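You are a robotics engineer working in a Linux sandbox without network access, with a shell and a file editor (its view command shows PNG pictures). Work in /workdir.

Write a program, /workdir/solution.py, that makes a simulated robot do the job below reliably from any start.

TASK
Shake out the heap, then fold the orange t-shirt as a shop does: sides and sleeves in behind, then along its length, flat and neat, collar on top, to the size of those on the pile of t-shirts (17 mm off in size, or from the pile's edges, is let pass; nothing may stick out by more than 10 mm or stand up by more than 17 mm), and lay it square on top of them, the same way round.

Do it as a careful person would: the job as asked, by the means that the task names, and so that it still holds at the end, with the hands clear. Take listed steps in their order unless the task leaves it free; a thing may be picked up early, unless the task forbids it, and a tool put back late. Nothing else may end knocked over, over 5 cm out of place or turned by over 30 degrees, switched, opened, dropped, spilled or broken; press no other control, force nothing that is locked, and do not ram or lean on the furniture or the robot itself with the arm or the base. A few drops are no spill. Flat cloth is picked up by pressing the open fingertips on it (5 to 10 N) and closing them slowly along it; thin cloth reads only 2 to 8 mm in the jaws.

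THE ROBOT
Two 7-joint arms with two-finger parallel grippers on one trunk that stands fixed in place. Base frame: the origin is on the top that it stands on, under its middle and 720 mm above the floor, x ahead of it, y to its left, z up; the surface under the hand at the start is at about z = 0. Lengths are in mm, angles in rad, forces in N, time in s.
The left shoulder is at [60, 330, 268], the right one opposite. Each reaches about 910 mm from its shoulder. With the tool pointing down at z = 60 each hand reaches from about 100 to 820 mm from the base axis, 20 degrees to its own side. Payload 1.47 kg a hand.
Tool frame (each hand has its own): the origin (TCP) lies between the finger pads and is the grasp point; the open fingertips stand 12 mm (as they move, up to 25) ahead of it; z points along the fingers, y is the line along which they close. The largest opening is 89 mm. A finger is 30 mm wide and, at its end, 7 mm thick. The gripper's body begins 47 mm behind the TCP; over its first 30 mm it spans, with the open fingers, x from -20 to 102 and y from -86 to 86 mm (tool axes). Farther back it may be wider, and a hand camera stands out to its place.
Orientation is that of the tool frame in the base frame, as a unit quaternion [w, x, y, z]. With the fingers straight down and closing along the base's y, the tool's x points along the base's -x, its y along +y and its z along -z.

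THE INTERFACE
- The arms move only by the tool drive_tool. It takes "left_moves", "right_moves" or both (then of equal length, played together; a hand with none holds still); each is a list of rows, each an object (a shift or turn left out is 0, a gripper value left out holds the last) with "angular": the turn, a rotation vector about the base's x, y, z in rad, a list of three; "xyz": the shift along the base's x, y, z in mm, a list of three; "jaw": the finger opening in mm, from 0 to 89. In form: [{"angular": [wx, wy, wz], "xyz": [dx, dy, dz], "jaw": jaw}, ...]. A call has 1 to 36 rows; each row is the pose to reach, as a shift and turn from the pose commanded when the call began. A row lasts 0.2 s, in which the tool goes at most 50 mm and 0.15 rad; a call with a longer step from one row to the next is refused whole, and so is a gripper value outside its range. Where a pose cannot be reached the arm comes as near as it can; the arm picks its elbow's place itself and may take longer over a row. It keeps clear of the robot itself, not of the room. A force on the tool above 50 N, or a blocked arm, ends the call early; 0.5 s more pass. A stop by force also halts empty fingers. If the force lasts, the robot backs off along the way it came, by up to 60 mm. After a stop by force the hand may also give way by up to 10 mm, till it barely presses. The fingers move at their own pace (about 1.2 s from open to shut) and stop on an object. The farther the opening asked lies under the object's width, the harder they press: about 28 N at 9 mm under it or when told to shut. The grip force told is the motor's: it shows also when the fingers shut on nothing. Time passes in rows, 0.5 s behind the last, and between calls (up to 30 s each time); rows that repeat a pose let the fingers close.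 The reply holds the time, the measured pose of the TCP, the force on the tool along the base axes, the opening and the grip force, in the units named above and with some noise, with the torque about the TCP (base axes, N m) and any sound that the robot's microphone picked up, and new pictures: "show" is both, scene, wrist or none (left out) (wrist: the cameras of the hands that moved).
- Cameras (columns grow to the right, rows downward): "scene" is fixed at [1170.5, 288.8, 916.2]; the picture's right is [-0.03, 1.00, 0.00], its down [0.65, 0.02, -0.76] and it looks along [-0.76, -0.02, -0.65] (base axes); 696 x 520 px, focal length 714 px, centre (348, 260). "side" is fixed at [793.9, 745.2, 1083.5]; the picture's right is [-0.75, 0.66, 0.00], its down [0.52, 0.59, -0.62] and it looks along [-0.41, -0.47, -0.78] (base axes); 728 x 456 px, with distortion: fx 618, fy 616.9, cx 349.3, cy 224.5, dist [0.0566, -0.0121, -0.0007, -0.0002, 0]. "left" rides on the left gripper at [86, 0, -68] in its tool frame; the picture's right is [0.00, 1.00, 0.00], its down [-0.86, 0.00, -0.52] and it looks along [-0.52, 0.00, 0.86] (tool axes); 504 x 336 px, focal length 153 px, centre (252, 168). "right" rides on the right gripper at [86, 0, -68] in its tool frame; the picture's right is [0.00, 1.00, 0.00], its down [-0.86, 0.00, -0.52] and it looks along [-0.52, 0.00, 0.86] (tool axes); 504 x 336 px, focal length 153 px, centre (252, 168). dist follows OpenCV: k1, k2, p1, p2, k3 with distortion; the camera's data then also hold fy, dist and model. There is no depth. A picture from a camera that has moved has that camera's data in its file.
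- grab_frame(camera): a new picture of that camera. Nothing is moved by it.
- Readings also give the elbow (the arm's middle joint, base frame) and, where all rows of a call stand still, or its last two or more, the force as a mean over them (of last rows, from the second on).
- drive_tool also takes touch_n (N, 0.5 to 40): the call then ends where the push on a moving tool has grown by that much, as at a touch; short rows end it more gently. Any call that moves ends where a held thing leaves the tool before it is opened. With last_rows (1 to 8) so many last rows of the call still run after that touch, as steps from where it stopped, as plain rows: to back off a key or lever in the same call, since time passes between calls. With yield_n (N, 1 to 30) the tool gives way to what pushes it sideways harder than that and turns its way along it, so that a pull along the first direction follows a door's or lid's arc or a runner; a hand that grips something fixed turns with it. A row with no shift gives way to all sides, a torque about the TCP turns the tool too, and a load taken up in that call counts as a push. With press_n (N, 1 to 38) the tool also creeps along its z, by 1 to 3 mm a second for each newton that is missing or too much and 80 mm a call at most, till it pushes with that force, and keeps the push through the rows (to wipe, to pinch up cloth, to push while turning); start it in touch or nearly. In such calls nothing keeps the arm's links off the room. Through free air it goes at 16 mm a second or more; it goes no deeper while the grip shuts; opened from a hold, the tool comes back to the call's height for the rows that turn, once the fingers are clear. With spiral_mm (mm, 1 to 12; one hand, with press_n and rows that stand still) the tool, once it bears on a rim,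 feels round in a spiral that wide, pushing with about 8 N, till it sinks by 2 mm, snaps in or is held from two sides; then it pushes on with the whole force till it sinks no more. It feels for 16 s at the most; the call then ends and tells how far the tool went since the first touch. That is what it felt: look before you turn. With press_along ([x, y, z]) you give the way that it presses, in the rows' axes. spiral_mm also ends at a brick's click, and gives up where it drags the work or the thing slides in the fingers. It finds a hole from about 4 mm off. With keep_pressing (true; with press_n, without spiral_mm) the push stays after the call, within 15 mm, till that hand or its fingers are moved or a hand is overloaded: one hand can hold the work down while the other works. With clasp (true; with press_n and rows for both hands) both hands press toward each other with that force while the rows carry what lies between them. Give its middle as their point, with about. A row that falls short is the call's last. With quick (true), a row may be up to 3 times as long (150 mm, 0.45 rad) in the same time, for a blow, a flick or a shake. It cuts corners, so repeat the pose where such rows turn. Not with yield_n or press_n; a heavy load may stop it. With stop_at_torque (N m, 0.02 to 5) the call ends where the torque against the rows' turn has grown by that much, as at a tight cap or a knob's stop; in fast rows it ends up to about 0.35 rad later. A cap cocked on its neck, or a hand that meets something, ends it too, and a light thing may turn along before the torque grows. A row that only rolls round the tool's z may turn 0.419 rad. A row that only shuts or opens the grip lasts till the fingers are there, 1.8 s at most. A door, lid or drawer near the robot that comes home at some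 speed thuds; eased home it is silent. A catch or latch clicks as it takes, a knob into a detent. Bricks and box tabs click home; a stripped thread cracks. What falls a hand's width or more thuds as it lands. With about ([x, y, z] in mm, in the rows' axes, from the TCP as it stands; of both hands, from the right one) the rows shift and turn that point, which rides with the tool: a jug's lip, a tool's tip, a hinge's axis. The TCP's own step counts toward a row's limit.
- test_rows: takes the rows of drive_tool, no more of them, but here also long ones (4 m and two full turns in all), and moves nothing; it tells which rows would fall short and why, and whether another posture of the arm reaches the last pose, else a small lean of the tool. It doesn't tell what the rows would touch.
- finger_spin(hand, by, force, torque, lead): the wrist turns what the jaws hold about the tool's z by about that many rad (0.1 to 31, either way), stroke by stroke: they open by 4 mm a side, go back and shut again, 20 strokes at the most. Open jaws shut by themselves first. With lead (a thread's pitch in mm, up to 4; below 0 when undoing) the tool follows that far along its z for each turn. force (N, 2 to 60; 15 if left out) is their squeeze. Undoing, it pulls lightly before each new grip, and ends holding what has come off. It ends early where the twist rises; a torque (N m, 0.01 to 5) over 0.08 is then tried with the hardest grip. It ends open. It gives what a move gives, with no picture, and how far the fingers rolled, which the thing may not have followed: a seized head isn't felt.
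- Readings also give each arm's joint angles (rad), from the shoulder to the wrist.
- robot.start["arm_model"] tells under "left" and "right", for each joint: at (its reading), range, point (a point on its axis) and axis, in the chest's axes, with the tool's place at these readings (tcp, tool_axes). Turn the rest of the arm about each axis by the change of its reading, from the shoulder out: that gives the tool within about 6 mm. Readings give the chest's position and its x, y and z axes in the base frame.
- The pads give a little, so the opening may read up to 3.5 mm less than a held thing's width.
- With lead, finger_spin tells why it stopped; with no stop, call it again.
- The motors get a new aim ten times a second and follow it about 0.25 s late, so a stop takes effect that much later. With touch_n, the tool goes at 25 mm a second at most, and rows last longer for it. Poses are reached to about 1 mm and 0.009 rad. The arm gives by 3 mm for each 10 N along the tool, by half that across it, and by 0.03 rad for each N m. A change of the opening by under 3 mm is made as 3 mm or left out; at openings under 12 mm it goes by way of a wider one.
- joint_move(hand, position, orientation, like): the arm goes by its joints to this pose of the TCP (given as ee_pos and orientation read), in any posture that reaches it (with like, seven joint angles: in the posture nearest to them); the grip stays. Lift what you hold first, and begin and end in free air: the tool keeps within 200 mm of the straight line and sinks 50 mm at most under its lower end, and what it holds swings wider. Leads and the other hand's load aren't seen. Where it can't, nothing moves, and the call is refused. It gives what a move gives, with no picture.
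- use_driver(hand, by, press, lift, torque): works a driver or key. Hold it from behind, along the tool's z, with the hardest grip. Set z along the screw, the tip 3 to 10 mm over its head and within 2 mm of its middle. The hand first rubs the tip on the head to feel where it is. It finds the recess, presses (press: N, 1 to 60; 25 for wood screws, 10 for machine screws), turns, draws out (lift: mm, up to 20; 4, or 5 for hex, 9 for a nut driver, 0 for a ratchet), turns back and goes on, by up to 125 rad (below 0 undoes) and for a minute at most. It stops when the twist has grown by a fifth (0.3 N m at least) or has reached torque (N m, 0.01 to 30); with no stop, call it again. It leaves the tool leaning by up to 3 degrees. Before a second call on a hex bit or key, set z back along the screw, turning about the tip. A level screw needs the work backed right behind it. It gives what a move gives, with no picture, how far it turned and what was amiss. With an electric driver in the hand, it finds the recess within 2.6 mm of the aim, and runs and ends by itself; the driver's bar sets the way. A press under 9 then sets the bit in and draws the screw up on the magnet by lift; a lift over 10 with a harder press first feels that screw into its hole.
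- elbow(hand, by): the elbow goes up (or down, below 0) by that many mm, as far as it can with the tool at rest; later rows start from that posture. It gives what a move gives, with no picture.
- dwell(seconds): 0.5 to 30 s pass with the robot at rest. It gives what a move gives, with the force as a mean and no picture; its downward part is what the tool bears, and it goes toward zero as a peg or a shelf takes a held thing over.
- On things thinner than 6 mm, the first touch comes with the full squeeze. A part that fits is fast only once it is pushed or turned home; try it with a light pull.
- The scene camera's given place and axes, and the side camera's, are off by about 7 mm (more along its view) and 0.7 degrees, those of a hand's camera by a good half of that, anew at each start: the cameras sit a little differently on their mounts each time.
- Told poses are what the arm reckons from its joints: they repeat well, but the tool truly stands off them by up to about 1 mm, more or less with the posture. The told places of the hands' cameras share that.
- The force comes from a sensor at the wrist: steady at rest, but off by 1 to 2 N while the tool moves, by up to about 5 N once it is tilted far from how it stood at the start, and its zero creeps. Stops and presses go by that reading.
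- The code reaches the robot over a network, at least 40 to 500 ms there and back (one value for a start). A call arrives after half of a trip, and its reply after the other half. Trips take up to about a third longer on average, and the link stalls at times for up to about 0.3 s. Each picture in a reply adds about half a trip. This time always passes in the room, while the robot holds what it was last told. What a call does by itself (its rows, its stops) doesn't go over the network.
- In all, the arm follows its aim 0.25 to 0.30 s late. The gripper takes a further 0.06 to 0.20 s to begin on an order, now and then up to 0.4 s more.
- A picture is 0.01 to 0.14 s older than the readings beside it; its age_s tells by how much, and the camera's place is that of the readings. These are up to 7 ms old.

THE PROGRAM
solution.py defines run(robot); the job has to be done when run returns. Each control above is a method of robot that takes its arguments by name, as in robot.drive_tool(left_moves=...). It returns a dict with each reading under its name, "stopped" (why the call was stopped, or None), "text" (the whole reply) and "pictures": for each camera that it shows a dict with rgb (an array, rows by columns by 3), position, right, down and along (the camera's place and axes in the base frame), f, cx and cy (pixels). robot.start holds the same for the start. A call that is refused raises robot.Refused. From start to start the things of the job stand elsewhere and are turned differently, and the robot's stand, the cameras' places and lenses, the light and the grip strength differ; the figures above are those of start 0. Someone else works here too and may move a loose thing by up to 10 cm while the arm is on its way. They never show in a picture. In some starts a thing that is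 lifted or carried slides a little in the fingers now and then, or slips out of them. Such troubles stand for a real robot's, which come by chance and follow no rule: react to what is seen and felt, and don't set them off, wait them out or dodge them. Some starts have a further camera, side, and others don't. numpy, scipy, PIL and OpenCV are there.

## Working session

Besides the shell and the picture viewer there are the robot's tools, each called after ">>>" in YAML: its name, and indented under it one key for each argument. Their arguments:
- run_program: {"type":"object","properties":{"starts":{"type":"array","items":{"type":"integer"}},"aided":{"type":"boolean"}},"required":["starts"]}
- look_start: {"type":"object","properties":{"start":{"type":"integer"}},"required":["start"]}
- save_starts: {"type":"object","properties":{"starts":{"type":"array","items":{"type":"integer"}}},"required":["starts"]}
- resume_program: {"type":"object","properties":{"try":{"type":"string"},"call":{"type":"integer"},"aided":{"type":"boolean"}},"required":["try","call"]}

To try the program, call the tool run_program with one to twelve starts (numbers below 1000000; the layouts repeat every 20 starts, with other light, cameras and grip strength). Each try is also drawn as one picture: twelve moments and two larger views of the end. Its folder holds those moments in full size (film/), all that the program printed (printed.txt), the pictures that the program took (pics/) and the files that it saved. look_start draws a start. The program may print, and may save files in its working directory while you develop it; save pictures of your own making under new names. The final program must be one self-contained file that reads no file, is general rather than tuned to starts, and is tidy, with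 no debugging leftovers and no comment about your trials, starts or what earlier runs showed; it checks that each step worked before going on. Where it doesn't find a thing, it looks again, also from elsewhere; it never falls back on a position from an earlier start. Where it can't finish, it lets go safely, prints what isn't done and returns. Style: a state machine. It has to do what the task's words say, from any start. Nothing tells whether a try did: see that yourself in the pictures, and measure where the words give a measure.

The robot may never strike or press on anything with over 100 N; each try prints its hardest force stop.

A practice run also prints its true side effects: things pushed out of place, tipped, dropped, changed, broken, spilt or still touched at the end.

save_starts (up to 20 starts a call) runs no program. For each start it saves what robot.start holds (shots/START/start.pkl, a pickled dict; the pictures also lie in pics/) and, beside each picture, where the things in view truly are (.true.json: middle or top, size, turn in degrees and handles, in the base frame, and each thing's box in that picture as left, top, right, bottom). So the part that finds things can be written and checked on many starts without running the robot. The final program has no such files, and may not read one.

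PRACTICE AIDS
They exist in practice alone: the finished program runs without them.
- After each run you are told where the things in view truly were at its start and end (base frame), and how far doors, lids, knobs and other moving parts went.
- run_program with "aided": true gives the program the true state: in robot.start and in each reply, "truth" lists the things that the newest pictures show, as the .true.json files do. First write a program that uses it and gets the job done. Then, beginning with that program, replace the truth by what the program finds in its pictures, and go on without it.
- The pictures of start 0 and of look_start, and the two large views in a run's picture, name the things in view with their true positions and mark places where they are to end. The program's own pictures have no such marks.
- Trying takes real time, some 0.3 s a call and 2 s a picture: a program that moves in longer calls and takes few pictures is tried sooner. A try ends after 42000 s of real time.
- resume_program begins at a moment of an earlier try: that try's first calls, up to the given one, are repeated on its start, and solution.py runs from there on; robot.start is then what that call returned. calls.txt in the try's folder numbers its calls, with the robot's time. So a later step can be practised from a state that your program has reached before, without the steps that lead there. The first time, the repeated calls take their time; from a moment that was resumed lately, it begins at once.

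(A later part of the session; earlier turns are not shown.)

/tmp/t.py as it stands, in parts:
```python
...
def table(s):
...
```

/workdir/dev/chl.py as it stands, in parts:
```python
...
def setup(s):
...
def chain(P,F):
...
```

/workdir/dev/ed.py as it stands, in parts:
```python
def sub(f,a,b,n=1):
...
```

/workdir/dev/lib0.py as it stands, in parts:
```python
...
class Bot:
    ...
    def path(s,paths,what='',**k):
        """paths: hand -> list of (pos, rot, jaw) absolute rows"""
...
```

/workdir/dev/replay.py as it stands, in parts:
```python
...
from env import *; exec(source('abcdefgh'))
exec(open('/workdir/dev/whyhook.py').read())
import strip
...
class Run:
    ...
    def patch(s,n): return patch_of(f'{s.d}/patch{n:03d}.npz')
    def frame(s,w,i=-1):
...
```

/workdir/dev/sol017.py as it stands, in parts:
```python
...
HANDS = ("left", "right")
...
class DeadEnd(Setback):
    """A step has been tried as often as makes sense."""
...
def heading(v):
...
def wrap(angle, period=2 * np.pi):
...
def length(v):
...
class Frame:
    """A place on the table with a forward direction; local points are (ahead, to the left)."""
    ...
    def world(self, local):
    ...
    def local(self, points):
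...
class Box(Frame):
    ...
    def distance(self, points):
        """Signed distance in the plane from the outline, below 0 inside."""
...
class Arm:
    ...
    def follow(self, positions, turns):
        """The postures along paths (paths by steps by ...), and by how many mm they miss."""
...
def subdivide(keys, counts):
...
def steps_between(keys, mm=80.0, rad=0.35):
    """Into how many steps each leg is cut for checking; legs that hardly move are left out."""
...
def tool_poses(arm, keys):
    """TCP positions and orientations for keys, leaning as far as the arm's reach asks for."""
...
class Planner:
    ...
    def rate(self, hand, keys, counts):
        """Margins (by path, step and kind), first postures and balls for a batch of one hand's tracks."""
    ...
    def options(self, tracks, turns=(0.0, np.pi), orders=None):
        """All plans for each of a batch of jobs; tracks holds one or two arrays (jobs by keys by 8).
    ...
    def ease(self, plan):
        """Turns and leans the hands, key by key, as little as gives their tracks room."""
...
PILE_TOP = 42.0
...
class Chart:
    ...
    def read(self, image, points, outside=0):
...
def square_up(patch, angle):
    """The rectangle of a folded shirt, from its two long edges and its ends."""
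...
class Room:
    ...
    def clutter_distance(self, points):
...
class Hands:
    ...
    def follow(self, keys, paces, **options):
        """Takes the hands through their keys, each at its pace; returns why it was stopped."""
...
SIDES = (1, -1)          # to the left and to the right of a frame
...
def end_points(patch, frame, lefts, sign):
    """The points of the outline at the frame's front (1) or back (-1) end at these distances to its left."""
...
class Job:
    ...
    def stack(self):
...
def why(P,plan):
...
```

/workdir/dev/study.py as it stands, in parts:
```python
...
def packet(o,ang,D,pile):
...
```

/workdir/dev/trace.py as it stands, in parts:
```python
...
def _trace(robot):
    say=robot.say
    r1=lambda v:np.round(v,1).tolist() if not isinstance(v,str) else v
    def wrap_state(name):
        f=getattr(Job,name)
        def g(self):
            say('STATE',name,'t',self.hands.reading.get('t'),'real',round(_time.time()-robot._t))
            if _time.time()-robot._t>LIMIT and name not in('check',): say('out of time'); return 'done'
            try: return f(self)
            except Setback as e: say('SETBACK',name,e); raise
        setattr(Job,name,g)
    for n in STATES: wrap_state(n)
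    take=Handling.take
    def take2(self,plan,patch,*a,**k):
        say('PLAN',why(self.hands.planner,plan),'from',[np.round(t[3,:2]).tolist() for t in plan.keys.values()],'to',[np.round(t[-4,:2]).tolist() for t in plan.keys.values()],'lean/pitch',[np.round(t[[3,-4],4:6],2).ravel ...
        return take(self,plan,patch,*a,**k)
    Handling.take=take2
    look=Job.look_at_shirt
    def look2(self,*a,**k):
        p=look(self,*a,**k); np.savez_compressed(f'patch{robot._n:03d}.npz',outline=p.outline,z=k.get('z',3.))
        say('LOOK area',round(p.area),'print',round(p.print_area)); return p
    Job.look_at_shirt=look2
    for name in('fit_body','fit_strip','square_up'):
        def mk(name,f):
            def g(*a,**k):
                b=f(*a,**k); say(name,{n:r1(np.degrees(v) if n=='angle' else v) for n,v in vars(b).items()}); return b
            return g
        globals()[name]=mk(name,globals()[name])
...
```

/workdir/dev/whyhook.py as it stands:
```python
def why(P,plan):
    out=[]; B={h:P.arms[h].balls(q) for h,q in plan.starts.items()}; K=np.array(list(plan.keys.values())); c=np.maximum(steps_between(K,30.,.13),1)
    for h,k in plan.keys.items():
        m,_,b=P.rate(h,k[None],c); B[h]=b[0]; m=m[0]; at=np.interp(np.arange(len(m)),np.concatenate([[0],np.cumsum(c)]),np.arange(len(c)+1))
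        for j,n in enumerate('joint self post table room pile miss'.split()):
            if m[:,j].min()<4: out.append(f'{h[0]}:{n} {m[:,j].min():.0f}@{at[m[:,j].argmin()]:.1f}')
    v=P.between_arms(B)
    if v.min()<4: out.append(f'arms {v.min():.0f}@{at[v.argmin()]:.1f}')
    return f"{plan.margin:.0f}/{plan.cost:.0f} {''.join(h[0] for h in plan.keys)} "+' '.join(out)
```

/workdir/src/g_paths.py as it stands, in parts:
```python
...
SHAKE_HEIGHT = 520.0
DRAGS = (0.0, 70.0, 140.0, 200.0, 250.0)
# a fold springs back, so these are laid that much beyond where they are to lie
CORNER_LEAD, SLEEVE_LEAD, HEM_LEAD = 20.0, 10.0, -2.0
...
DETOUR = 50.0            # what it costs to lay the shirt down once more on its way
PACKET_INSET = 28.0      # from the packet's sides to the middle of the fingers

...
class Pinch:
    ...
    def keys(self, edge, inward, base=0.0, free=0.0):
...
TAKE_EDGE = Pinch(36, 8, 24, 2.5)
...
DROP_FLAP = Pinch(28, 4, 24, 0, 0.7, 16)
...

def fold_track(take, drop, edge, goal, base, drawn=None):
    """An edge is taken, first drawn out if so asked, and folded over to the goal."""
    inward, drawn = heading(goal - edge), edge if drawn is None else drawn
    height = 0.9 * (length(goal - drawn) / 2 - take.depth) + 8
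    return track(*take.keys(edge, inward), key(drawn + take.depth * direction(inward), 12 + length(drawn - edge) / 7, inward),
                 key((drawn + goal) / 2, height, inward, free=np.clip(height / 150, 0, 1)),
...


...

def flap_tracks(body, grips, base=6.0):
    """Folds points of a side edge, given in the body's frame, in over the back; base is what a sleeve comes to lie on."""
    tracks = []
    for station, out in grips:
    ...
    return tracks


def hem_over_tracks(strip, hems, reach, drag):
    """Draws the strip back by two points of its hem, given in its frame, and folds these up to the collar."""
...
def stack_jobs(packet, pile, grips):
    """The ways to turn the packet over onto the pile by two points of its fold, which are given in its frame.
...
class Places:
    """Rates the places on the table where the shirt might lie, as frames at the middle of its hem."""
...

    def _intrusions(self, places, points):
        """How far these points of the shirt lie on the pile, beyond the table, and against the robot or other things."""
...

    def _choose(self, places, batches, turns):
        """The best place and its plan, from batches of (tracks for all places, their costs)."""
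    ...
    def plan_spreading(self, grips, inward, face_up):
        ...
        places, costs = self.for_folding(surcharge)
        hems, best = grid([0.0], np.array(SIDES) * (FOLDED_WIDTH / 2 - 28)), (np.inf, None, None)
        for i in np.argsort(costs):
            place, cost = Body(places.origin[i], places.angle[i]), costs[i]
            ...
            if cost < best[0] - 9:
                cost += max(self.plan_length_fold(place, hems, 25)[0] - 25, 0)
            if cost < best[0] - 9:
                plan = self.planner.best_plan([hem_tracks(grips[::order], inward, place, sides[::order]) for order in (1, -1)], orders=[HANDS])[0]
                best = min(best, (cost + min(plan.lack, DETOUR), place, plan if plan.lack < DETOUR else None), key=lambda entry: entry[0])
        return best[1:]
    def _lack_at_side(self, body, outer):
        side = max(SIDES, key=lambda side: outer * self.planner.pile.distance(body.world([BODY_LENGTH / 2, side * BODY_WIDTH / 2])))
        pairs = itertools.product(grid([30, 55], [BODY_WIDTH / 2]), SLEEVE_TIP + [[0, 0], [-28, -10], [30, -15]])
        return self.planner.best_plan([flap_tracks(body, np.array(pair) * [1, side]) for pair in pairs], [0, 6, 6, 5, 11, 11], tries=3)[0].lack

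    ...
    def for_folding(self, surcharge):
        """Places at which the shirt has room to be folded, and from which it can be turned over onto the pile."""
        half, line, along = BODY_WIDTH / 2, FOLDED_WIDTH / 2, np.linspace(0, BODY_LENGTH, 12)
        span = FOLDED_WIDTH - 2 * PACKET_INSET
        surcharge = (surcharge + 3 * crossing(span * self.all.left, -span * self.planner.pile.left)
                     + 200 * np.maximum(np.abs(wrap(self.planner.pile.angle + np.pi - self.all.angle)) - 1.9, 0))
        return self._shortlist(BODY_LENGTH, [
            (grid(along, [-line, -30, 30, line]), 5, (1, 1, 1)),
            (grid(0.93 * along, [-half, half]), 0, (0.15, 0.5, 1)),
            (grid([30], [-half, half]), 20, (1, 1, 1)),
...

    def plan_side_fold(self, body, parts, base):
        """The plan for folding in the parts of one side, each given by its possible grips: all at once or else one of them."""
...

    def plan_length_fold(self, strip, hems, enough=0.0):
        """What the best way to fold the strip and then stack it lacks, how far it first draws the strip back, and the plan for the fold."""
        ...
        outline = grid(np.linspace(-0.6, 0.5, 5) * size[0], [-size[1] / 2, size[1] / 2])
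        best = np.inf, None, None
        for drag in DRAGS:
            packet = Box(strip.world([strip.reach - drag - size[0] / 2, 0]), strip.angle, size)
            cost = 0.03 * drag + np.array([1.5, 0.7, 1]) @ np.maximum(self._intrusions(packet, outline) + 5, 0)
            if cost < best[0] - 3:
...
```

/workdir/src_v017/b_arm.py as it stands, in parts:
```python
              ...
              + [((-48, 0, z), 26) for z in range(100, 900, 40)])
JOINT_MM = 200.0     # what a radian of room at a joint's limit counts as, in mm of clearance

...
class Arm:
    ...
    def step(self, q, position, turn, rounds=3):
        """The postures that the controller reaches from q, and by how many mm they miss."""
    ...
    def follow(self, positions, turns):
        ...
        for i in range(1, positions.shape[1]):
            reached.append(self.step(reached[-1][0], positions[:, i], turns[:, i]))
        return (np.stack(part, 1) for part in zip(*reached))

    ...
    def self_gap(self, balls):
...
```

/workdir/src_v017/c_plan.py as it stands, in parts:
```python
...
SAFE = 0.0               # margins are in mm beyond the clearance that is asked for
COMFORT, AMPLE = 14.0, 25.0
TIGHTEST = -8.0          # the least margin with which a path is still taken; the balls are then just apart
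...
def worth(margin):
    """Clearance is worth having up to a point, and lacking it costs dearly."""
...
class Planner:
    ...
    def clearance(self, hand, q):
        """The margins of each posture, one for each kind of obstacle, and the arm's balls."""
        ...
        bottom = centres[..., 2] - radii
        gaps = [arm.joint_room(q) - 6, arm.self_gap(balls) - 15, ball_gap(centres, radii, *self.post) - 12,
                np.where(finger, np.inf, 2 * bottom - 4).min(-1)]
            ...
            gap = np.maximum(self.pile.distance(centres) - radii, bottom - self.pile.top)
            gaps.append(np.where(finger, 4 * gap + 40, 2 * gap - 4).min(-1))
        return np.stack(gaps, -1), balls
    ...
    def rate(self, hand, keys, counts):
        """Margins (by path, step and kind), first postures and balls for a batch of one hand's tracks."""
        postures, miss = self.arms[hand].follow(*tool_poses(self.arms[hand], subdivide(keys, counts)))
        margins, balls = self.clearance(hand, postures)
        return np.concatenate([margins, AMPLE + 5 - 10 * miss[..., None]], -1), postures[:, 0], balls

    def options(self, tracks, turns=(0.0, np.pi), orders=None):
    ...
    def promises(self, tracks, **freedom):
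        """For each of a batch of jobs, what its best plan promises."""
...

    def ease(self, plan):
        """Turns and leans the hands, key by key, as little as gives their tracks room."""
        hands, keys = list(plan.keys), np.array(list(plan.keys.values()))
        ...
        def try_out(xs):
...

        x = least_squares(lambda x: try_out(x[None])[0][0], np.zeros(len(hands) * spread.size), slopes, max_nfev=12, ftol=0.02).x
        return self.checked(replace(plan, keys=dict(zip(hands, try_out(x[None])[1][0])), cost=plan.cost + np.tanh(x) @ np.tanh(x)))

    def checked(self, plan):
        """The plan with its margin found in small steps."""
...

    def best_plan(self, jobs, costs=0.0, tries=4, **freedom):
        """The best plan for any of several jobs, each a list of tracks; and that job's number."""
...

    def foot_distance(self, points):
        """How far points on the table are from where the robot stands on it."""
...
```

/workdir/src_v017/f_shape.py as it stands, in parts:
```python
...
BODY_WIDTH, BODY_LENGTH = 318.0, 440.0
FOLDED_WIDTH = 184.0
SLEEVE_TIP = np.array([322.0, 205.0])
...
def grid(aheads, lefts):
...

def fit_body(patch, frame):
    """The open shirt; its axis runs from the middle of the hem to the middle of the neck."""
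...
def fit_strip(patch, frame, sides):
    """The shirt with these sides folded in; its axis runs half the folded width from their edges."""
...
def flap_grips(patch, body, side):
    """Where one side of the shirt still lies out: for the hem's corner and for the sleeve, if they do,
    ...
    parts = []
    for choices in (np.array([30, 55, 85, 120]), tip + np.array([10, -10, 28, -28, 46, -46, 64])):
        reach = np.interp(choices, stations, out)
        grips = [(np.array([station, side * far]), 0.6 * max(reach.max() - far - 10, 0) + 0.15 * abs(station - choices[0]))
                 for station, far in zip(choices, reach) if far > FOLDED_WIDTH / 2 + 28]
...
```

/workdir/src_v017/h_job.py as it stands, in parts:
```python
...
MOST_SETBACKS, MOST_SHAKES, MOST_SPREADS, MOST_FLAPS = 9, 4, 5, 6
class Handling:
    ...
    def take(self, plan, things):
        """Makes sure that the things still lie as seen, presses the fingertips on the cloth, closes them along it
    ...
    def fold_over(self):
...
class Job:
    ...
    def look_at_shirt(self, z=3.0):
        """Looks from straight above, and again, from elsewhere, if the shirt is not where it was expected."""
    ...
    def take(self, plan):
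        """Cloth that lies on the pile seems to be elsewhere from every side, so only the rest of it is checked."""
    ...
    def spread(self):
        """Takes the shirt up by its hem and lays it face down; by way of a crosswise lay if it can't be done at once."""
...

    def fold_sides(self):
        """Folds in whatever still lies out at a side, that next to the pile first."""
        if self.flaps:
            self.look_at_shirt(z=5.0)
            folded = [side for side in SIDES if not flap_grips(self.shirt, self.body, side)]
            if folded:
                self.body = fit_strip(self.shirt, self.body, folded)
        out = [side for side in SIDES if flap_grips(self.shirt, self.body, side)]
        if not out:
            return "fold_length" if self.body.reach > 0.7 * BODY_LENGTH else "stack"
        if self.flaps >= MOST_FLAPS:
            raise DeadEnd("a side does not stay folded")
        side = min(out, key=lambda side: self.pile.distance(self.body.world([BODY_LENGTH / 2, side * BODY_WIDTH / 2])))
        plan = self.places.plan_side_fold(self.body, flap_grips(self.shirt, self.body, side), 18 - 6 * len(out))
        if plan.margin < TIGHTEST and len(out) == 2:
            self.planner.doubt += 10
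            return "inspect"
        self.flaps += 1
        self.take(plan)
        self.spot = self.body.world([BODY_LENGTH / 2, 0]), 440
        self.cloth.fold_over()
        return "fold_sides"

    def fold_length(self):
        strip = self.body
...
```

```bash
cd /workdir; cat > /tmp/s3.py <<'E'
exec(open('/workdir/dev/chl.py').read())
def show(P,jobs,**fr):
    opts=P.options([np.array(r) for r in zip(*jobs)],**fr)
    for j,o in enumerate(opts):
        for k,plan in sorted(enumerate(o),key=lambda p:-p[1].promise)[:4]:
            if plan.cost<80:
                t=time.time(); e=P.ease(plan); print('  job',j,'var',k,'promise %.0f'%plan.promise,'|',why(P,plan),'=>',why(P,e),'%.1fs'%(time.time()-t),flush=True)
d='runs/017_start46'; P=setup(d); R=Run(d); m,B=R.frame('fit_strip',0)
show(P,[flap_tracks(B,np.array(g),12) for g in ([[30,-158.],[325,-208]],[[30,-158.],[287,-202]])])
d='runs/017_start57'; P=setup(d); R=Run(d); p=R.patch(130); m,B=R.frame('fit_strip',-1); packet=square_up(p,B.angle)
grips = end_points(p, packet, np.array(SIDES) * (packet.size[1] / 2 - PACKET_INSET), -1)
print('stack 57'); show(P,stack_jobs(packet,R.pile,grips),orders=[HANDS])
E
timeout 550 python3 /tmp/s3.py
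```

```text
  job 0 var 6 promise -247 | -139/1 rl l:room -53@2.0 => -27/2 rl l:room -27@0.4 1.4s
  job 0 var 4 promise -248 | -139/1 rl l:room -53@2.0 => -27/2 rl l:room -27@0.4 1.4s
  job 0 var 5 promise -613 | -284/2 rl l:joint -278@8.0 l:room -53@2.0 => -43/8 rl l:joint -20@8.0 l:room -44@4.5 arms -4@5.9 1.5s
  job 0 var 7 promise -613 | -284/2 rl l:joint -278@8.0 l:room -53@2.0 => -38/10 rl l:joint -19@8.0 l:room -39@4.5 arms 3@5.5 1.4s
  job 1 var 6 promise -247 | -139/1 rl l:room -39@1.0 l:pile 1@6.0 => 14/2 rl  1.2s
  job 1 var 4 promise -248 | -139/1 rl l:room -39@1.0 l:pile 1@6.0 => 14/1 rl  1.2s
stack 57
  job 0 var 3 promise -730 | -304/70 lr l:joint -178@10.0 r:joint -296@10.0 r:self -35@11.0 r:room -79@10.8 arms -58@4.5 => -82/87 lr l:joint -82@10.0 l:room -39@6.8 r:joint -15@10.0 r:self -55@11.0 r:post -1@5.8 r:room -47@5.3 arms -37@3.0 4.2s
  job 0 var 1 promise -1212 | -497/70 lr l:joint -486@6.0 r:joint -296@10.0 r:self -35@11.0 r:room -79@10.8 arms -19@0.0 => -229/95 lr l:joint -229@11.0 l:post -2@4.2 l:room -27@6.0 l:pile -38@3.0 r:joint -18@6.0 r:self -61@11.0 r:post -60@6.6 r:room -46@5.5 arms -74@11.0 3.7s
  job 0 var 0 promise -2301 | -932/72 lr l:joint -486@6.0 r:joint -925@10.0 r:self -35@11.0 r:room -79@10.8 arms -58@4.5 => -312/76 lr l:joint -312@6.0 l:room -73@5.2 r:joint -50@1.0 r:self -51@11.0 r:room -79@6.6 arms -14@0.0 2.2s
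  job 0 var 2 promise -2302 | -932/72 lr l:joint -178@10.0 r:joint -925@10.0 r:self -35@11.0 r:room -79@10.8 arms -50@4.1 => -126/73 lr l:joint -126@10.0 l:room -9@5.2 r:joint -46@1.0 r:self -54@11.0 r:room -79@6.8 arms -39@5.2 2.7s
  job 1 var 1 promise -71 | -68/1 lr l:post -70@8.0 r:room -60@11.0 arms -56@5.5 => -38/8 lr l:post -38@10.0 r:joint -4@8.0 arms -6@11.0 2.8s
  job 1 var 0 promise -167 | -106/2 lr l:post -70@8.0 r:joint -103@4.0 r:room -60@11.0 arms -25@10.8 => -5/11 lr l:post -5@10.5 r:room -3@11.0 arms -4@11.0 2.5s
  job 1 var 3 promise -305 | -162/1 lr l:joint -157@11.0 l:post -70@8.0 r:room -60@11.0 arms -25@10.8 => -59/8 lr l:joint -8@6.6 l:post -59@7.6 l:room 0@3.7 r:room -25@11.0 arms -38@11.0 2.6s
  job 1 var 2 promise -306 | -162/2 lr l:joint -157@11.0 l:post -70@8.0 r:joint -103@4.0 r:room -60@11.0 arms -25@10.8 => -27/11 lr l:joint -1@7.3 l:post -27@10.0 l:room -3@3.9 r:room -22@11.0 arms -21@11.0 2.7s
```

```bash
cd /workdir; cat > /tmp/s4.py <<'E'
exec(open('/workdir/dev/chl.py').read())
d='runs/017_start46'; P=setup(d); R=Run(d); m,B=R.frame('fit_strip',0)
jobs=[flap_tracks(B,np.array(g),12) for g in ([[30,-158.],[325,-208]],)]
o=P.options([np.array(r) for r in zip(*jobs)])[0][6]
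K=np.array(list(o.keys.values())); c=steps_between(K); print(c, o.margin)
np.set_printoptions(linewidth=200,suppress=True)
for h,k in o.keys.items():
    m,q,b=P.rate(h,k[None],c); print(h); print(np.round(m[0].T)); 
    qq,miss=P.arms[h].follow(*tool_poses(P.arms[h],subdivide(k[None],c))); print(np.round(qq[0].T,2))
E
timeout 550 python3 /tmp/s4.py
```

```text
[2 0 1 1 2 2 0 1 2] -138.53705722504696
right
[[ 137.  151.  157.  175.  175.  201.  215.  148.   56.   59.   89.  151.]
 [ 331.  327.  326.  320.  320.  310.  301.  249.  138.  126.  148.  193.]
 [ 169.  169.  168.  169.  169.  170.  172.  173.  205.  212.  205.  194.]
 [ 348.  217.   87.   87.  112.  155.  198.  114.   10.   35.  189.  341.]
 [  92.   92.   92.   93.   93.   94.   95.  112.  125.  115.  126.  120.]
 [ 328.  328.  328.  328.  328.  328.  313.  203.   75.   59.  119.  257.]
 [  30.   30.   30.   30.   30.   30.   30.   29. -139.   30.   30.   29.]]
[[ 0.58  0.58  0.58  0.57  0.57  0.56  0.54  0.31 -0.55 -0.65 -0.54 -0.36]
 [ 0.66  0.74  0.84  0.78  0.76  0.65  0.54  0.39  0.74  0.72  0.23  0.02]
 [ 0.   -0.   -0.   -0.   -0.   -0.   -0.    0.2   1.    1.06  1.02  0.81]
 [ 1.31  1.39  1.41  1.51  1.5   1.64  1.75  2.22  2.52  2.55  2.47  2.31]
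 [ 0.   -0.   -0.    0.    0.    0.    0.    0.3   0.36  0.34  0.53  0.28]
 [ 1.16  1.02  0.89  0.85  0.88  0.86  0.86  0.24 -0.41 -0.39  0.08  0.52]
 [-1.91 -1.91 -1.91 -1.92 -1.92 -1.93 -1.95 -2.28 -2.75 -2.73 -2.58 -2.27]]
left
[[109.  94.  88.  84.  84.  79.  83.  90. 149. 158. 134. 131.]
 [183. 160. 152. 146. 146. 138. 141. 122. 175. 183. 148. 150.]
 [174. 174. 174. 174. 174. 174. 174. 174. 107.  96. 129.  96.]
 [348. 217.  87.  87. 112. 195. 279. 160.  29.  47. 201. 353.]
 [ 25. -36. -53. -43. -43.  -6.  43. 147. 123. 123. 152. 170.]
 [470. 470. 470. 439. 439. 347. 259. 132.  48.  40. 117. 269.]
 [ 30.  30.  30.  30.  30.  30.  30.  30.  27.  30.  30.  28.]]
[[ 0.26  0.26  0.26  0.28  0.28  0.36  0.43  0.33  0.4   0.43  0.11  0.09]
 [-0.31 -0.16  0.06  0.04 -0.01 -0.19 -0.34 -0.16  0.4   0.42 -0.06 -0.5 ]
 [-0.   -0.   -0.    0.02  0.02  0.09  0.16  0.61  0.88  0.9   1.12  1.  ]
 [ 2.58  2.66  2.69  2.71  2.71  2.74  2.71  2.68  2.38  2.34  2.46  2.47]
 [ 0.    0.    0.   -0.    0.    0.03  0.08 -0.37 -0.91 -0.88 -0.44  0.1 ]
 [ 0.87  0.64  0.39  0.39  0.44  0.6   0.76  0.73  1.23  1.28  1.05  1.08]
 [-0.4  -0.4  -0.4  -0.35 -0.35 -0.24 -0.13  0.57  1.3   1.3   0.85  0.3 ]]
```

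```bash
cd /workdir; cp -r src src_v017 2>/dev/null; ls -d src*; cat > /tmp/ed1.py <<'E'
import sys; sys.path.insert(0,'/workdir/dev')
from ed import sub
sub('src/b_arm.py','''            reached.append(self.step(reached[-1][0], positions[:, i], turns[:, i]))
''','''            q, miss = self.step(reached[-1][0], positions[:, i], turns[:, i])
            far = miss > 0.3
            if far.any():
                q[far], miss[far] = self.step(q[far], positions[far, i], turns[far, i])
            reached.append((q, miss))
''')
sub('src/b_arm.py','''JOINT_MM =''','''# the back of a finger, at its tip and higher up: corners in the tool frame, with the jaws shut
FINGER_BACK = np.array([(x, y, z) for x in (-15, 15) for y, z in ((7, 25), (16, -15))], float)
JOINT_MM =''')
sub('src/c_plan.py',"arm.self_gap(balls) - 15,","arm.self_gap(balls) - 25,")
sub('src/c_plan.py',"gaps.append(np.where(finger, 4 * gap + 40, 2 * gap - 4).min(-1))","gaps.append(np.where(finger, np.inf, 2 * gap - 4).min(-1))")
sub('src/c_plan.py','''        postures, miss = self.arms[hand].follow(*tool_poses(self.arms[hand], subdivide(keys, counts)))
        margins, balls = self.clearance(hand, postures)
        return np.concatenate([margins, AMPLE + 5 - 10 * miss[..., None]], -1), postures[:, 0], balls
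''','''        steps = subdivide(keys, counts)
        positions, turns = tool_poses(self.arms[hand], steps)
        postures, miss = self.arms[hand].follow(positions, turns)
        margins, balls = self.clearance(hand, postures)
        more = np.stack([AMPLE + 5 - 10 * miss, self.finger_margin(positions, turns, steps[..., 7])], -1)
        return np.concatenate([margins, more], -1), postures[:, 0], balls

    def finger_margin(self, positions, turns, openings):
        """Fingers may come very near the pile, so it is their corners that count."""
        if self.pile is None:
            return np.full(openings.shape, np.inf)
        back = FINGER_BACK + openings[..., None, None] * [0, 0.5, 0]
        corners = positions[..., None, :] + np.concatenate([back, back * [1, -1, 1]], -2) @ np.swapaxes(turns, -1, -2)
        return 3 * np.maximum(self.pile.distance(corners), corners[..., 2] - self.pile.top).min(-1) + 8
''')
sub('dev/whyhook.py',"pile miss'","pile miss finger'")
E
python3 /tmp/ed1.py; timeout 550 python3 /tmp/s3.py
```

```text
src
src_v012
src_v013
src_v017
src_x2
  job 0 var 6 promise -247 | -139/1 rl l:room -53@2.0 => -27/2 rl l:room -27@0.4 1.6s
  job 0 var 4 promise -248 | -139/1 rl l:room -53@2.0 => -27/2 rl l:room -27@0.4 1.5s
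  job 0 var 5 promise -613 | -284/2 rl l:joint -278@8.0 l:room -53@2.0 => -43/8 rl l:joint -20@8.0 l:room -44@4.5 arms -4@5.9 1.8s
  job 0 var 7 promise -613 | -284/2 rl l:joint -278@8.0 l:room -53@2.0 => -38/10 rl l:joint -19@8.0 l:room -39@4.5 arms 3@5.5 1.6s
  job 1 var 6 promise -247 | -139/1 rl l:room -39@1.0 l:pile 1@6.0 => 14/2 rl  1.3s
  job 1 var 4 promise -248 | -139/1 rl l:room -39@1.0 l:pile 1@6.0 => 14/1 rl  1.4s
stack 57
  job 0 var 3 promise -730 | -304/70 lr l:joint -178@10.0 r:joint -296@10.0 r:self -35@11.0 r:room -79@10.8 arms -58@4.5 => -82/87 lr l:joint -82@10.0 l:room -39@6.8 r:joint -15@10.0 r:self -55@11.0 r:post -1@5.8 r:room -47@5.3 arms -37@3.0 4.1s
  job 0 var 1 promise -1212 | -497/70 lr l:joint -486@6.0 r:joint -296@10.0 r:self -35@11.0 r:room -79@10.8 arms -19@0.0 => -229/95 lr l:joint -229@11.0 l:post -2@4.2 l:room -27@6.0 l:pile -38@3.0 r:joint -18@6.0 r:self -61@11.0 r:post -60@6.6 r:room -46@5.5 arms -74@11.0 3.6s
  job 0 var 0 promise -2301 | -932/72 lr l:joint -486@6.0 r:joint -925@10.0 r:self -35@11.0 r:room -79@10.8 arms -58@4.5 => -312/76 lr l:joint -312@6.0 l:room -73@5.2 r:joint -50@1.0 r:self -51@11.0 r:room -79@6.6 arms -14@0.0 2.4s
  job 0 var 2 promise -2302 | -932/72 lr l:joint -178@10.0 r:joint -925@10.0 r:self -35@11.0 r:room -79@10.8 arms -50@4.1 => -126/73 lr l:joint -126@10.0 l:room -9@5.2 r:joint -46@1.0 r:self -54@11.0 r:room -79@6.8 arms -39@5.2 2.8s
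  job 1 var 1 promise -71 | -68/1 lr l:post -70@8.0 r:room -60@11.0 arms -56@5.5 => -38/8 lr l:post -38@10.0 r:joint -4@8.0 arms -6@11.0 2.8s
  job 1 var 0 promise -167 | -106/2 lr l:post -70@8.0 r:joint -103@4.0 r:room -60@11.0 arms -25@10.8 => -5/11 lr l:post -5@10.5 r:room -3@11.0 arms -4@11.0 2.5s
  job 1 var 3 promise -305 | -162/1 lr l:joint -157@11.0 l:post -70@8.0 r:room -60@11.0 arms -25@10.8 => -59/8 lr l:joint -8@6.6 l:post -59@7.6 l:room 0@3.7 r:room -25@11.0 arms -38@11.0 2.5s
  job 1 var 2 promise -306 | -162/2 lr l:joint -157@11.0 l:post -70@8.0 r:joint -103@4.0 r:room -60@11.0 arms -25@10.8 => -27/11 lr l:joint -1@7.3 l:post -27@10.0 l:room -3@3.9 r:room -22@11.0 arms -21@11.0 2.7sTraceback (most recent call last):
  File "/tmp/ed1.py", line 3, in <module>
    sub('src/b_arm.py','''            reached.append(self.step(reached[-1][0], positions[:, i], turns[:, i]))
    ~~~^^^^^^^^^^^^^^^^^^^^^^^^^^^^^^^^^^^^^^^^^^^^^^^^^^^^^^^^^^^^^^^^^^^^^^^^^^^^^^^^^^^^^^^^^^^^^^^^^^^^^^
    ''','''            q, miss = self.step(reached[-1][0], positions[:, i], turns[:, i])
    ^^^^^^^^^^^^^^^^^^^^^^^^^^^^^^^^^^^^^^^^^^^^^^^^^^^^^^^^^^^^^^^^^^^^^^^^^^^^^^^^^^^^
    ...<3 lines>...
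                reached.append((q, miss))
                ^^^^^^^^^^^^^^^^^^^^^^^^^
    ''')
    ^^^^
  File "/workdir/dev/ed.py", line 3, in sub
    s=open(f).read(); assert s.count(a)>=1,(f,a); assert n==0 or s.count(a)==n,(f,a,s.count(a)); open(f,'w').write(s.replace(a,b))
      ~~~~^^^
FileNotFoundError: [Errno 2] No such file or directory: '/workdir/src/src/b_arm.py'
```

```bash
cd /workdir; cat dev/ed.py; rm -rf src_v017/src; sed -i "s#'src/#'#; s#'dev/whyhook.py'#'../dev/whyhook.py'#" /tmp/ed1.py; python3 /tmp/ed1.py && timeout 550 python3 /tmp/s3.py | cut -c1-220
```

```text
def sub(f,a,b,n=1):
    f='/workdir/src/'+f if not f.startswith('/') else f
    s=open(f).read(); assert s.count(a)>=1,(f,a); assert n==0 or s.count(a)==n,(f,a,s.count(a)); open(f,'w').write(s.replace(a,b))
  job 0 var 4 promise -33 | -53/1 rl l:room -53@2.0 => -27/2 rl l:room -27@0.4 1.7s
  job 0 var 6 promise -33 | -53/1 rl l:room -53@2.0 => -27/2 rl l:room -27@0.4 1.7s
  job 1 var 4 promise -20 | -39/1 rl l:room -39@1.0 l:pile 1@6.0 => 14/1 rl  1.4s
  job 1 var 6 promise -20 | -39/1 rl l:room -39@1.0 l:pile 1@6.0 => 14/2 rl  1.5s
stack 57
  job 0 var 3 promise -730 | -304/70 lr l:joint -178@10.0 r:joint -296@10.0 r:self -45@11.0 r:room -79@10.8 arms -58@4.5 => -82/87 lr l:joint -82@10.0 l:room -39@6.8 r:joint -15@10.0 r:self -65@11.0 r:post -0@5.8 r:room 
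  job 0 var 1 promise -1212 | -497/70 lr l:joint -486@6.0 r:joint -296@10.0 r:self -45@11.0 r:room -79@10.8 arms -19@0.0 => -228/95 lr l:joint -228@11.0 l:post -11@4.2 l:room -32@6.0 l:pile -38@3.0 r:joint -21@6.0 r:self
  job 0 var 0 promise -2301 | -932/72 lr l:joint -486@6.0 r:joint -925@10.0 r:self -45@11.0 r:room -79@10.8 arms -58@4.5 => -312/76 lr l:joint -312@6.0 l:room -73@5.2 r:joint -50@1.0 r:self -61@11.0 r:room -79@6.6 arms -
  job 0 var 2 promise -2302 | -932/72 lr l:joint -178@10.0 r:joint -925@10.0 r:self -45@11.0 r:room -79@10.8 arms -50@4.1 => -126/73 lr l:joint -126@10.0 l:room -9@5.2 r:joint -46@1.0 r:self -64@11.0 r:room -79@6.8 arms 
  job 1 var 1 promise -71 | -68/1 lr l:post -70@8.0 r:room -60@11.0 arms -56@5.5 => -38/9 lr l:post -38@10.0 3.4s
  job 1 var 0 promise -167 | -106/2 lr l:post -70@8.0 r:joint -103@4.0 r:room -60@11.0 arms -25@10.8 => -0/11 lr l:post 1@10.5 r:room -0@11.0 arms -0@11.0 3.0s
  job 1 var 3 promise -305 | -162/1 lr l:joint -157@11.0 l:post -70@8.0 r:room -60@11.0 arms -25@10.8 => -59/8 lr l:joint -8@6.6 l:post -59@7.6 l:room 0@3.7 r:room -25@11.0 arms -38@11.0 2.7s
  job 1 var 2 promise -306 | -162/2 lr l:joint -157@11.0 l:post -70@8.0 r:joint -103@4.0 r:room -60@11.0 arms -25@10.8 => -27/11 lr l:joint -1@7.3 l:post -27@10.0 l:room -3@3.9 r:room -22@11.0 arms -21@11.0 2.6s
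```

```bash
cd /workdir; cat > /tmp/ed2.py <<'E'
import sys; sys.path.insert(0,'/workdir/dev')
from ed import sub
def between(f,a,b,new):
    f='/workdir/src/'+f; s=open(f).read(); i=s.index(a); j=s.index(b,i); open(f,'w').write(s[:i]+new+s[j:])
sub('c_plan.py','''    def ease(self, plan):
        """Turns and leans the hands, key by key, as little as gives their tracks room."""''','''    def ease(self, plan, scatter):
        """Turns and leans the hands, key by key, as little as gives their tracks room; the search begins with this scatter."""''')
sub('c_plan.py','''        x = least_squares(lambda x: try_out(x[None])[0][0], np.zeros(len(hands) * spread.size), slopes, max_nfev=12, ftol=0.02).x
''','''        x = self.chance.normal(0, scatter, len(hands) * spread.size)
        x = least_squares(lambda x: try_out(x[None])[0][0], x, slopes, max_nfev=12, ftol=0.02).x
''')
between('c_plan.py','    def best_plan(','    def foot_distance','''    def best_plan(self, jobs, costs=0.0, tries=14, **freedom):
        """The best plan for any of several jobs, each a list of tracks; and that job's number.
        The most promising plans are eased, and beyond the first few only as long as none is safe."""
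        options = self.options([np.array(role) for role in zip(*jobs)], **freedom)
        plans, numbers = zip(*[(replace(plan, cost=plan.cost + cost), number)
                               for number, cost in enumerate(np.broadcast_to(costs, len(jobs))) for plan in options[number]])
        scores, hopes, ceilings = np.transpose([(plan.score, plan.promise, worth(COMFORT) - plan.cost - 6) for plan in plans])
        best, scatters = (self.checked(plans[scores.argmax()]), numbers[scores.argmax()]), np.zeros(len(plans))
        for done in range(tries):
            i = np.argmax(np.where(ceilings > best[0].score, hopes, -np.inf))
            if ceilings[i] <= best[0].score or (done >= 4 and best[0].margin >= SAFE):
                break
            best = max(best, (self.ease(plans[i], scatters[i]), numbers[i]), key=lambda entry: entry[0].score)
            hopes[np.equal(numbers, numbers[i])] -= 5
            hopes[i], scatters[i] = 2 * min(hopes[i], 0) - 100, 0.4
        return best

    def best_of_many(self, jobs, costs, tries=14, **freedom):
        """The same for so many jobs that only the most promising ones are looked into."""
        few = np.argsort(costs - self.promises([np.array(role) for role in zip(*jobs)], **freedom))[:8]
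        plan, number = self.best_plan([jobs[i] for i in few], costs[few], tries, **freedom)
        return plan, few[number]

''')
sub('f_shape.py','''    for choices in (np.array([30, 55, 85, 120]), tip + np.array([10, -10, 28, -28, 46, -46, 64])):''','''    for choices, weight in ((np.array([30, 50, 80]), 0.7), (tip + np.array([10, -10, 28, -28, 46, -46]), 0.15)):''')
sub('f_shape.py',"+ 0.15 * abs(station - choices[0]))","+ weight * abs(station - choices[0]))")
sub('g_paths.py','DRAGS = (0.0, 70.0, 140.0, 200.0, 250.0)\n','# how far the shirt may be drawn along the table before it is folded\nSIDE_DRAGS, HEM_DRAGS = (0.0, 35.0, 70.0), (0.0, 70.0, 140.0, 200.0, 250.0)\n')
sub('g_paths.py','for drag in DRAGS:','for drag in HEM_DRAGS:')
between('g_paths.py','def flap_tracks(','def hem_over_tracks','''def flap_tracks(body, grips, base=6.0, drag=0.0):
    """Draws the shirt sideways by points of a side edge, given in the body's frame, and folds these in over the back;
    base is what a sleeve comes to lie on."""
    tracks = []
    for station, out in grips:
        lead, under = (SLEEVE_LEAD, base) if station > BODY_LENGTH / 2 else (CORNER_LEAD, 6.0)
        edge, goal, drawn = body.world(grid([station], np.sign(out) * np.array([abs(out), FOLDED_WIDTH - lead - abs(out) + drag, abs(out) + drag])))
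        tracks.append(fold_track(TAKE_EDGE, DROP_FLAP, edge, goal, under, drawn))
    return tracks


''')
sub('g_paths.py','''def fold_track(take, drop, edge, goal, base, drawn=None):
    """An edge is taken, first drawn out if so asked, and folded over to the goal."""
    inward, drawn = heading(goal - edge), edge if drawn is None else drawn
''','''def fold_track(take, drop, edge, goal, base, drawn):
    """An edge is taken, drawn out to a point, and folded over to the goal."""
    inward = heading(goal - drawn)
''')
between('g_paths.py','    def _intrusions(','    def _choose(','''    def _crowding(self, places, parts):
        """What it costs that parts of the shirt lie on the pile, beyond the table, or against the robot or other things.
        Each part is given by its points, the room that they need, and the weights of these three."""
        room, ahead, left, cost = self.planner.room, places.ahead, places.left, 0.0
        for points, needed, weights in parts:
            worst = -np.inf
            for a, b in points:
                at = places.origin + a * ahead + b * left
                against = np.maximum(-self.planner.foot_distance(at), 20 - room.clutter_distance(at))
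                worst = np.maximum(worst, [-self.planner.pile.distance(at), room.table.distance(at), against])
            cost = cost + np.array(weights) @ np.maximum(worst + needed, 0)
        return cost

    def _shortlist(self, reach, parts, count, surcharge=0.0):
        """The places at which the parts lie best; and what they cost."""
        places = Frame(self.all.origin - reach / 2 * self.all.ahead, self.all.angle)
        cost = surcharge + self._crowding(places, parts)
        chosen, crowded = [], cost.copy()
        for _ in range(count):
            chosen.append(np.argmin(crowded))
            apart = np.hypot(length(self.all.origin - self.all.origin[chosen[-1]]), 200 * wrap(places.angle - places.angle[chosen[-1]]))
            crowded += 25 * np.exp(-(apart / 40) ** 2) + 1e3 * (apart == 0)
        return Frame(places.origin[chosen], places.angle[chosen]), cost[chosen]

''')
sub('g_paths.py',"cost = 0.03 * drag + np.array([1.5, 0.7, 1]) @ np.maximum(self._intrusions(packet, outline) + 5, 0)","cost = 0.03 * drag + self._crowding(packet, [(outline, 5, (1.5, 0.7, 1))])")
between('g_paths.py','    def plan_side_fold(','    def plan_length_fold(','''    def _plan_flap(self, body, choices, base=6.0, drag=0.0, tries=14):
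        """The best plan for any of the choices, each a grip with its cost for every hand that works."""
        jobs = [flap_tracks(body, [grip for grip, _ in choice], base, drag) for choice in choices]
        for keys in itertools.chain(*jobs):
            keys[:5, 2] += PILE_TOP * (self.planner.pile.distance(keys[3, :2]) < -35)
        costs = [sum(cost + 2 * max(self.planner.room.table.distance(body.world(grip)) + 25, 0) for grip, cost in choice) for choice in choices]
        return self.planner.best_of_many(jobs, np.array(costs), tries)[0]

    def plan_side_fold(self, body, flaps):
        """The plan for folding in one of the sides that lie out, each given by the possible grips of its parts; and where the
        body then lies, since it is first drawn toward that side if this makes room for the later steps.
        Only where the hands can't take the parts together does one hand take one of them."""
        base, best = 18 - 6 * len(flaps), (np.inf, None, body)
        sides = sorted(flaps, key=lambda side: self.planner.pile.distance(body.world([BODY_LENGTH / 2, side * BODY_WIDTH / 2])))
        for drag, side in itertools.product(SIDE_DRAGS, sides):
            drawn = replace(body, origin=body.world([0, side * drag]))
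            sleeve = [([SLEEVE_TIP * [1, -side]], 15, (0.6, 0.6, 0.6))] if -side in flaps else []
            cost = 0.15 * drag + self._crowding(drawn, [(STRIP_POINTS, 5, (1, 1, 1))] + sleeve)
            if cost < best[0] - 9:
                plan = self._plan_flap(body, list(itertools.product(*flaps[side])), base, drag, 6)
                cost += plan.lack if plan.margin >= TIGHTEST else np.inf
            if cost < best[0] - 9 and -side in flaps:
                cost += self._plan_flap(drawn, list(itertools.product(*flaps[-side])), tries=3).lack
            if cost < best[0] - 9:
                best = min(best, (cost + self._lack_at_length(drawn), plan, drawn), key=lambda entry: entry[0])
            if best[0] < 18:
                break
        return best[1] or self._plan_flap(body, [(choice,) for part in flaps[sides[0]] for choice in part], base), best[2]

    def _lack_at_length(self, strip):
        return max(self.plan_length_fold(strip, grid([0.0], np.array(SIDES) * (FOLDED_WIDTH / 2 - 28)), 25)[0] - 25, 0)

''')
sub('g_paths.py',"        hems, best = grid([0.0], np.array(SIDES) * (FOLDED_WIDTH / 2 - 28)), (np.inf, None, None)\n","        best = np.inf, None, None\n")
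sub('g_paths.py',"cost += max(self.plan_length_fold(place, hems, 25)[0] - 25, 0)","cost += self._lack_at_length(place)")
sub('g_paths.py',"for order in (1, -1)], orders=[HANDS])[0]\n                best","for order in (1, -1)], tries=4, orders=[HANDS])[0]\n                best")
sub('g_paths.py',"pairs = itertools.product(grid([30, 55], [BODY_WIDTH / 2]),","pairs = itertools.product(grid([30, 50], [BODY_WIDTH / 2]),")
sub('g_paths.py',"[0, 6, 6, 5, 11, 11], tries=3)","[0, 6, 6, 14, 20, 20], tries=3)")
sub('g_paths.py','''        half, line, along = BODY_WIDTH / 2, FOLDED_WIDTH / 2, np.linspace(0, BODY_LENGTH, 12)
        span = FOLDED_WIDTH - 2 * PACKET_INSET
''','''        half, span = BODY_WIDTH / 2, FOLDED_WIDTH - 2 * PACKET_INSET
''')
sub('g_paths.py',"(grid(along, [-line, -30, 30, line]), 5, (1, 1, 1)),\n            (grid(0.93 * along, [-half, half])","(STRIP_POINTS, 5, (1, 1, 1)),\n            (grid(np.linspace(0, 0.93 * BODY_LENGTH, 12), [-half, half])")
sub('g_paths.py',"PACKET_INSET = 28.0 ","STRIP_POINTS = grid(np.linspace(0, BODY_LENGTH, 12), np.linspace(-0.5, 0.5, 4) * FOLDED_WIDTH)\nPACKET_INSET = 28.0 ")
between('h_job.py','    def fold_sides(','    def fold_length(','''    def fold_sides(self):
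        """Folds in whatever still lies out at a side."""
        if self.flaps:
            self.look_at_shirt(z=5.0)
            folded = [side for side in SIDES if not flap_grips(self.shirt, self.body, side)]
            if folded:
                self.body = fit_strip(self.shirt, self.body, folded)
        out = {side: parts for side in SIDES for parts in [flap_grips(self.shirt, self.body, side)] if parts}
        if not out:
            return "fold_length" if self.body.reach > 0.7 * BODY_LENGTH else "stack"
        if self.flaps >= MOST_FLAPS:
            raise DeadEnd("a side does not stay folded")
        plan, drawn = self.places.plan_side_fold(self.body, out)
        if plan.margin < TIGHTEST and len(out) == 2:
            self.planner.doubt += 10
            return "inspect"
        self.flaps += 1
        self.take(plan)
        self.body, self.spot = drawn, (drawn.world([BODY_LENGTH / 2, 0]), 440)
        self.cloth.fold_over()
        return "fold_sides"

''')
E
python3 /tmp/ed2.py; cat > /tmp/s5.py <<'E'
exec(open('/workdir/dev/chl.py').read())
for s in sys.argv[1:]:
    d='runs/'+s; P=setup(d); R=Run(d); n,B=R.frame('fit_body',-1); p=R.patch(n); pl=Places(P)
    out={side:parts for side in SIDES for parts in [flap_grips(p,B,side)] if parts}; t=time.time()
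    plan,D=pl.plan_side_fold(B,out); G=[np.round(B.local(k[3,:2])).tolist() for k in plan.keys.values()]
    print(s,'first',why(P,plan),G,'drag',B.local(D.origin)[1].round(),'%.0fs'%(time.time()-t),flush=True)
    side=-int(np.sign(G[0][1])); t=time.time(); plan,D2=pl.plan_side_fold(D,{side:out[side]}); G=[np.round(D.local(k[3,:2])).tolist() for k in plan.keys.values()]
    print('      second',why(P,plan),G,'drag',D.local(D2.origin)[1].round(),'%.0fs'%(time.time()-t),'length',np.round(pl.plan_length_fold(D2,grid([0.],[62.,-62]))[:2]),flush=True)
E
(timeout 560 python3 /tmp/s5.py 017_start122 017_start127 017_start45 > /tmp/o1 2>&1 &  timeout 560 python3 /tmp/s5.py 017_start46 017_start57 017_start34 > /tmp/o2 2>&1; wait); cat /tmp/o1 /tmp/o2
```

```text
017_start122 first 17/1 lr  [[30.0, -140.0], [301.0, -184.0]] drag -35.0 19s
      second 6/1 lr  [[30.0, 138.0], [325.0, 181.0]] drag 0.0 4s length [0. 0.]
017_start127 first 3/46 lr l:self 4@0.0 r:post 3@0.6 [[80.0, -139.0], [300.0, -214.0]] drag 0.0 49s
      second 6/5 lr  [[30.0, 132.0], [307.0, 176.0]] drag 0.0 7s length [0. 0.]
017_start45 first 6/2 rl  [[30.0, 138.0], [331.0, 148.0]] drag 0.0 42s
      second 10/41 rl  [[30.0, -138.0], [360.0, -162.0]] drag 0.0 32s length [  9. 140.]
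017_start46 first 14/7 rl  [[30.0, 139.0], [330.0, 168.0]] drag 0.0 21s
      second 13/31 rl  [[30.0, -140.0], [250.0, -151.0]] drag 0.0 19s length [20. 70.]
017_start57 first 14/91 rl  [[30.0, -139.0], [307.0, -137.0]] drag -35.0 183s
      second 5/1 rl  [[30.0, 136.0], [318.0, 170.0]] drag 0.0 30s length [104.  70.]
017_start34 first 13/19 rl  [[30.0, -141.0], [244.0, -171.0]] drag -35.0 30s
      second 14/4 rl  [[30.0, 133.0], [320.0, 159.0]] drag 0.0 6s length [10.  0.]
```

```bash
cd /workdir; cat > /tmp/s6.py <<'E'
exec(open('/workdir/dev/chl.py').read())
for s in sys.argv[1:]:
    d='runs/'+s; P=setup(d); R=Run(d); n,B=R.frame('fit_body',-1); p=R.patch(n); pl=Places(P)
    flaps={side:parts for side in SIDES for parts in [flap_grips(p,B,side)] if parts}; print(s)
    G=lambda F,plan:[np.round(F.local(k[3,:2])).astype(int).tolist() for k in plan.keys.values()]
    for drag,side in itertools.product(SIDE_DRAGS,SIDES):
        D=replace(B,origin=B.world([0,side*drag])); c1=pl._crowding(D,[(STRIP_POINTS,5,(1,1,1))]); c2=pl._crowding(D,[([SLEEVE_TIP*[1,-side]],15,(.6,.6,.6))])
        a=pl._plan_flap(B,list(itertools.product(*flaps[side])),6,drag,4); b=pl._plan_flap(D,list(itertools.product(*flaps[-side])),tries=3)
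        L=pl.plan_length_fold(D,grid([0.],[64.,-64]),25)[:2] if drag or side==1 else L
        print(f'  {side*drag:4.0f}({side}) strip {c1:.0f} sleeve {c2:.0f} | {why(P,a)} {G(B,a)} | {why(P,b)} {G(D,b)} | len {np.round(L)}',flush=True)
E
(timeout 560 python3 /tmp/s6.py 017_start127 017_start34 > /tmp/o1 2>&1 &  timeout 560 python3 /tmp/s6.py 017_start57 017_start45 > /tmp/o2 2>&1; wait); cat /tmp/o1 /tmp/o2
```

```text
017_start127
     0(1) strip 0 sleeve 0 | 6/5 lr  [[30, 132], [307, 176]] | -10/24 lr l:self -10@0.0 [[50, -138], [300, -214]] | len [0. 0.]
    -0(-1) strip 0 sleeve 0 | -10/24 lr l:self -10@0.0 [[50, -138], [300, -214]] | 6/5 lr  [[30, 132], [307, 176]] | len [0. 0.]
    35(1) strip 0 sleeve 0 | 2/21 lr l:room 2@5.5 r:pile 3@3.0 [[50, 134], [325, 171]] | 8/22 lr  [[50, -138], [300, -214]] | len [0. 0.]
   -35(-1) strip 0 sleeve 0 | -19/24 lr l:self -19@4.0 l:room 3@5.4 r:post -16@4.0 [[50, -138], [318, -224]] | 11/2 lr  [[30, 132], [289, 180]] | len [0. 0.]
    70(1) strip 0 sleeve 0 | -18/7 lr l:self -4@5.9 l:room -25@7.0 l:miss -52@8.0 r:finger -13@4.0 [[30, 132], [325, 171]] | 11/3 lr  [[30, -138], [338, -223]] | len [0. 0.]
   -70(-1) strip 0 sleeve 0 | -26/49 lr l:self -26@4.0 l:room 4@0.0 r:post -18@4.0 arms 0@4.0 [[80, -139], [318, -224]] | 12/2 lr  [[30, 132], [289, 180]] | len [6. 0.]
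017_start34
     0(1) strip 14 sleeve 0 | 17/1 rl  [[30, 134], [340, 160]] | 0/21 rl l:pile 0@8.0 [[30, -141], [244, -171]] | len [25. 70.]
    -0(-1) strip 14 sleeve 0 | 0/21 rl l:pile 0@8.0 [[30, -141], [244, -171]] | 17/1 rl  [[30, 134], [340, 160]] | len [25. 70.]
    35(1) strip 52 sleeve 0 | 17/1 rl  [[30, 134], [340, 160]] | 6/5 rl  [[30, -141], [317, -191]] | len [168.   0.]
   -35(-1) strip 0 sleeve 0 | 13/19 rl  [[30, -141], [244, -171]] | 13/4 rl  [[30, 133], [320, 159]] | len [10.  0.]
    70(1) strip 90 sleeve 0 | 17/1 rl  [[30, 134], [340, 160]] | 8/4 rl  [[30, -141], [317, -191]] | len [219.  70.]
   -70(-1) strip 0 sleeve 0 | 14/12 rl  [[30, -141], [335, -184]] | 13/4 rl  [[30, 134], [320, 159]] | len [15.  0.]
017_start57
     0(1) strip 0 sleeve 37 | 0/5 rl l:finger 0@3.0 [[30, 136], [298, 169]] | 14/91 rl  [[30, -139], [307, -137]] | len [ 74. 200.]
    -0(-1) strip 0 sleeve 0 | 14/91 rl  [[30, -139], [307, -137]] | -1/1 rl l:room -2@8.2 [[30, 136], [318, 170]] | len [ 74. 200.]
    35(1) strip 17 sleeve 16 | 7/7 rl  [[30, 136], [354, 164]] | 14/1 rl  [[30, -139], [307, -137]] | len [103.   0.]
   -35(-1) strip 0 sleeve 0 | 14/91 rl  [[30, -139], [307, -137]] | 5/2 rl  [[30, 136], [318, 170]] | len [29. 70.]
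    70(1) strip 37 sleeve 0 | 14/1 rl  [[30, 136], [318, 170]] | 4/1 rl  [[30, -139], [307, -137]] | len [143.   0.]
   -70(-1) strip 12 sleeve 0 | 9/91 rl  [[30, -139], [307, -137]] | 7/1 rl  [[30, 136], [318, 170]] | len [108. 200.]
017_start45
     0(1) strip 14 sleeve 0 | 6/2 rl  [[30, 138], [331, 148]] | 10/41 rl  [[30, -138], [360, -162]] | len [ 10. 140.]
    -0(-1) strip 14 sleeve 0 | 10/41 rl  [[30, -138], [360, -162]] | 6/2 rl  [[30, 138], [331, 148]] | len [ 10. 140.]
    35(1) strip 35 sleeve 0 | 6/2 rl  [[30, 138], [331, 148]] | 13/30 rl  [[30, -138], [360, -162]] | len [ 80. 140.]
   -35(-1) strip 0 sleeve 0 | 10/42 rl  [[30, -138], [360, -162]] | 11/2 rl  [[30, 138], [331, 148]] | len [ 9. 70.]
    70(1) strip 56 sleeve 0 | -0/3 rl r:finger 3@3.8 l:room -0@6.0 [[30, 138], [331, 148]] | 7/30 rl  [[30, -138], [360, -162]] | len [234.  70.]
   -70(-1) strip 7 sleeve 0 | -14/48 rl r:room -14@4.0 [[50, -138], [360, -162]] | 12/2 rl  [[30, 138], [331, 148]] | len [200.   0.]
```

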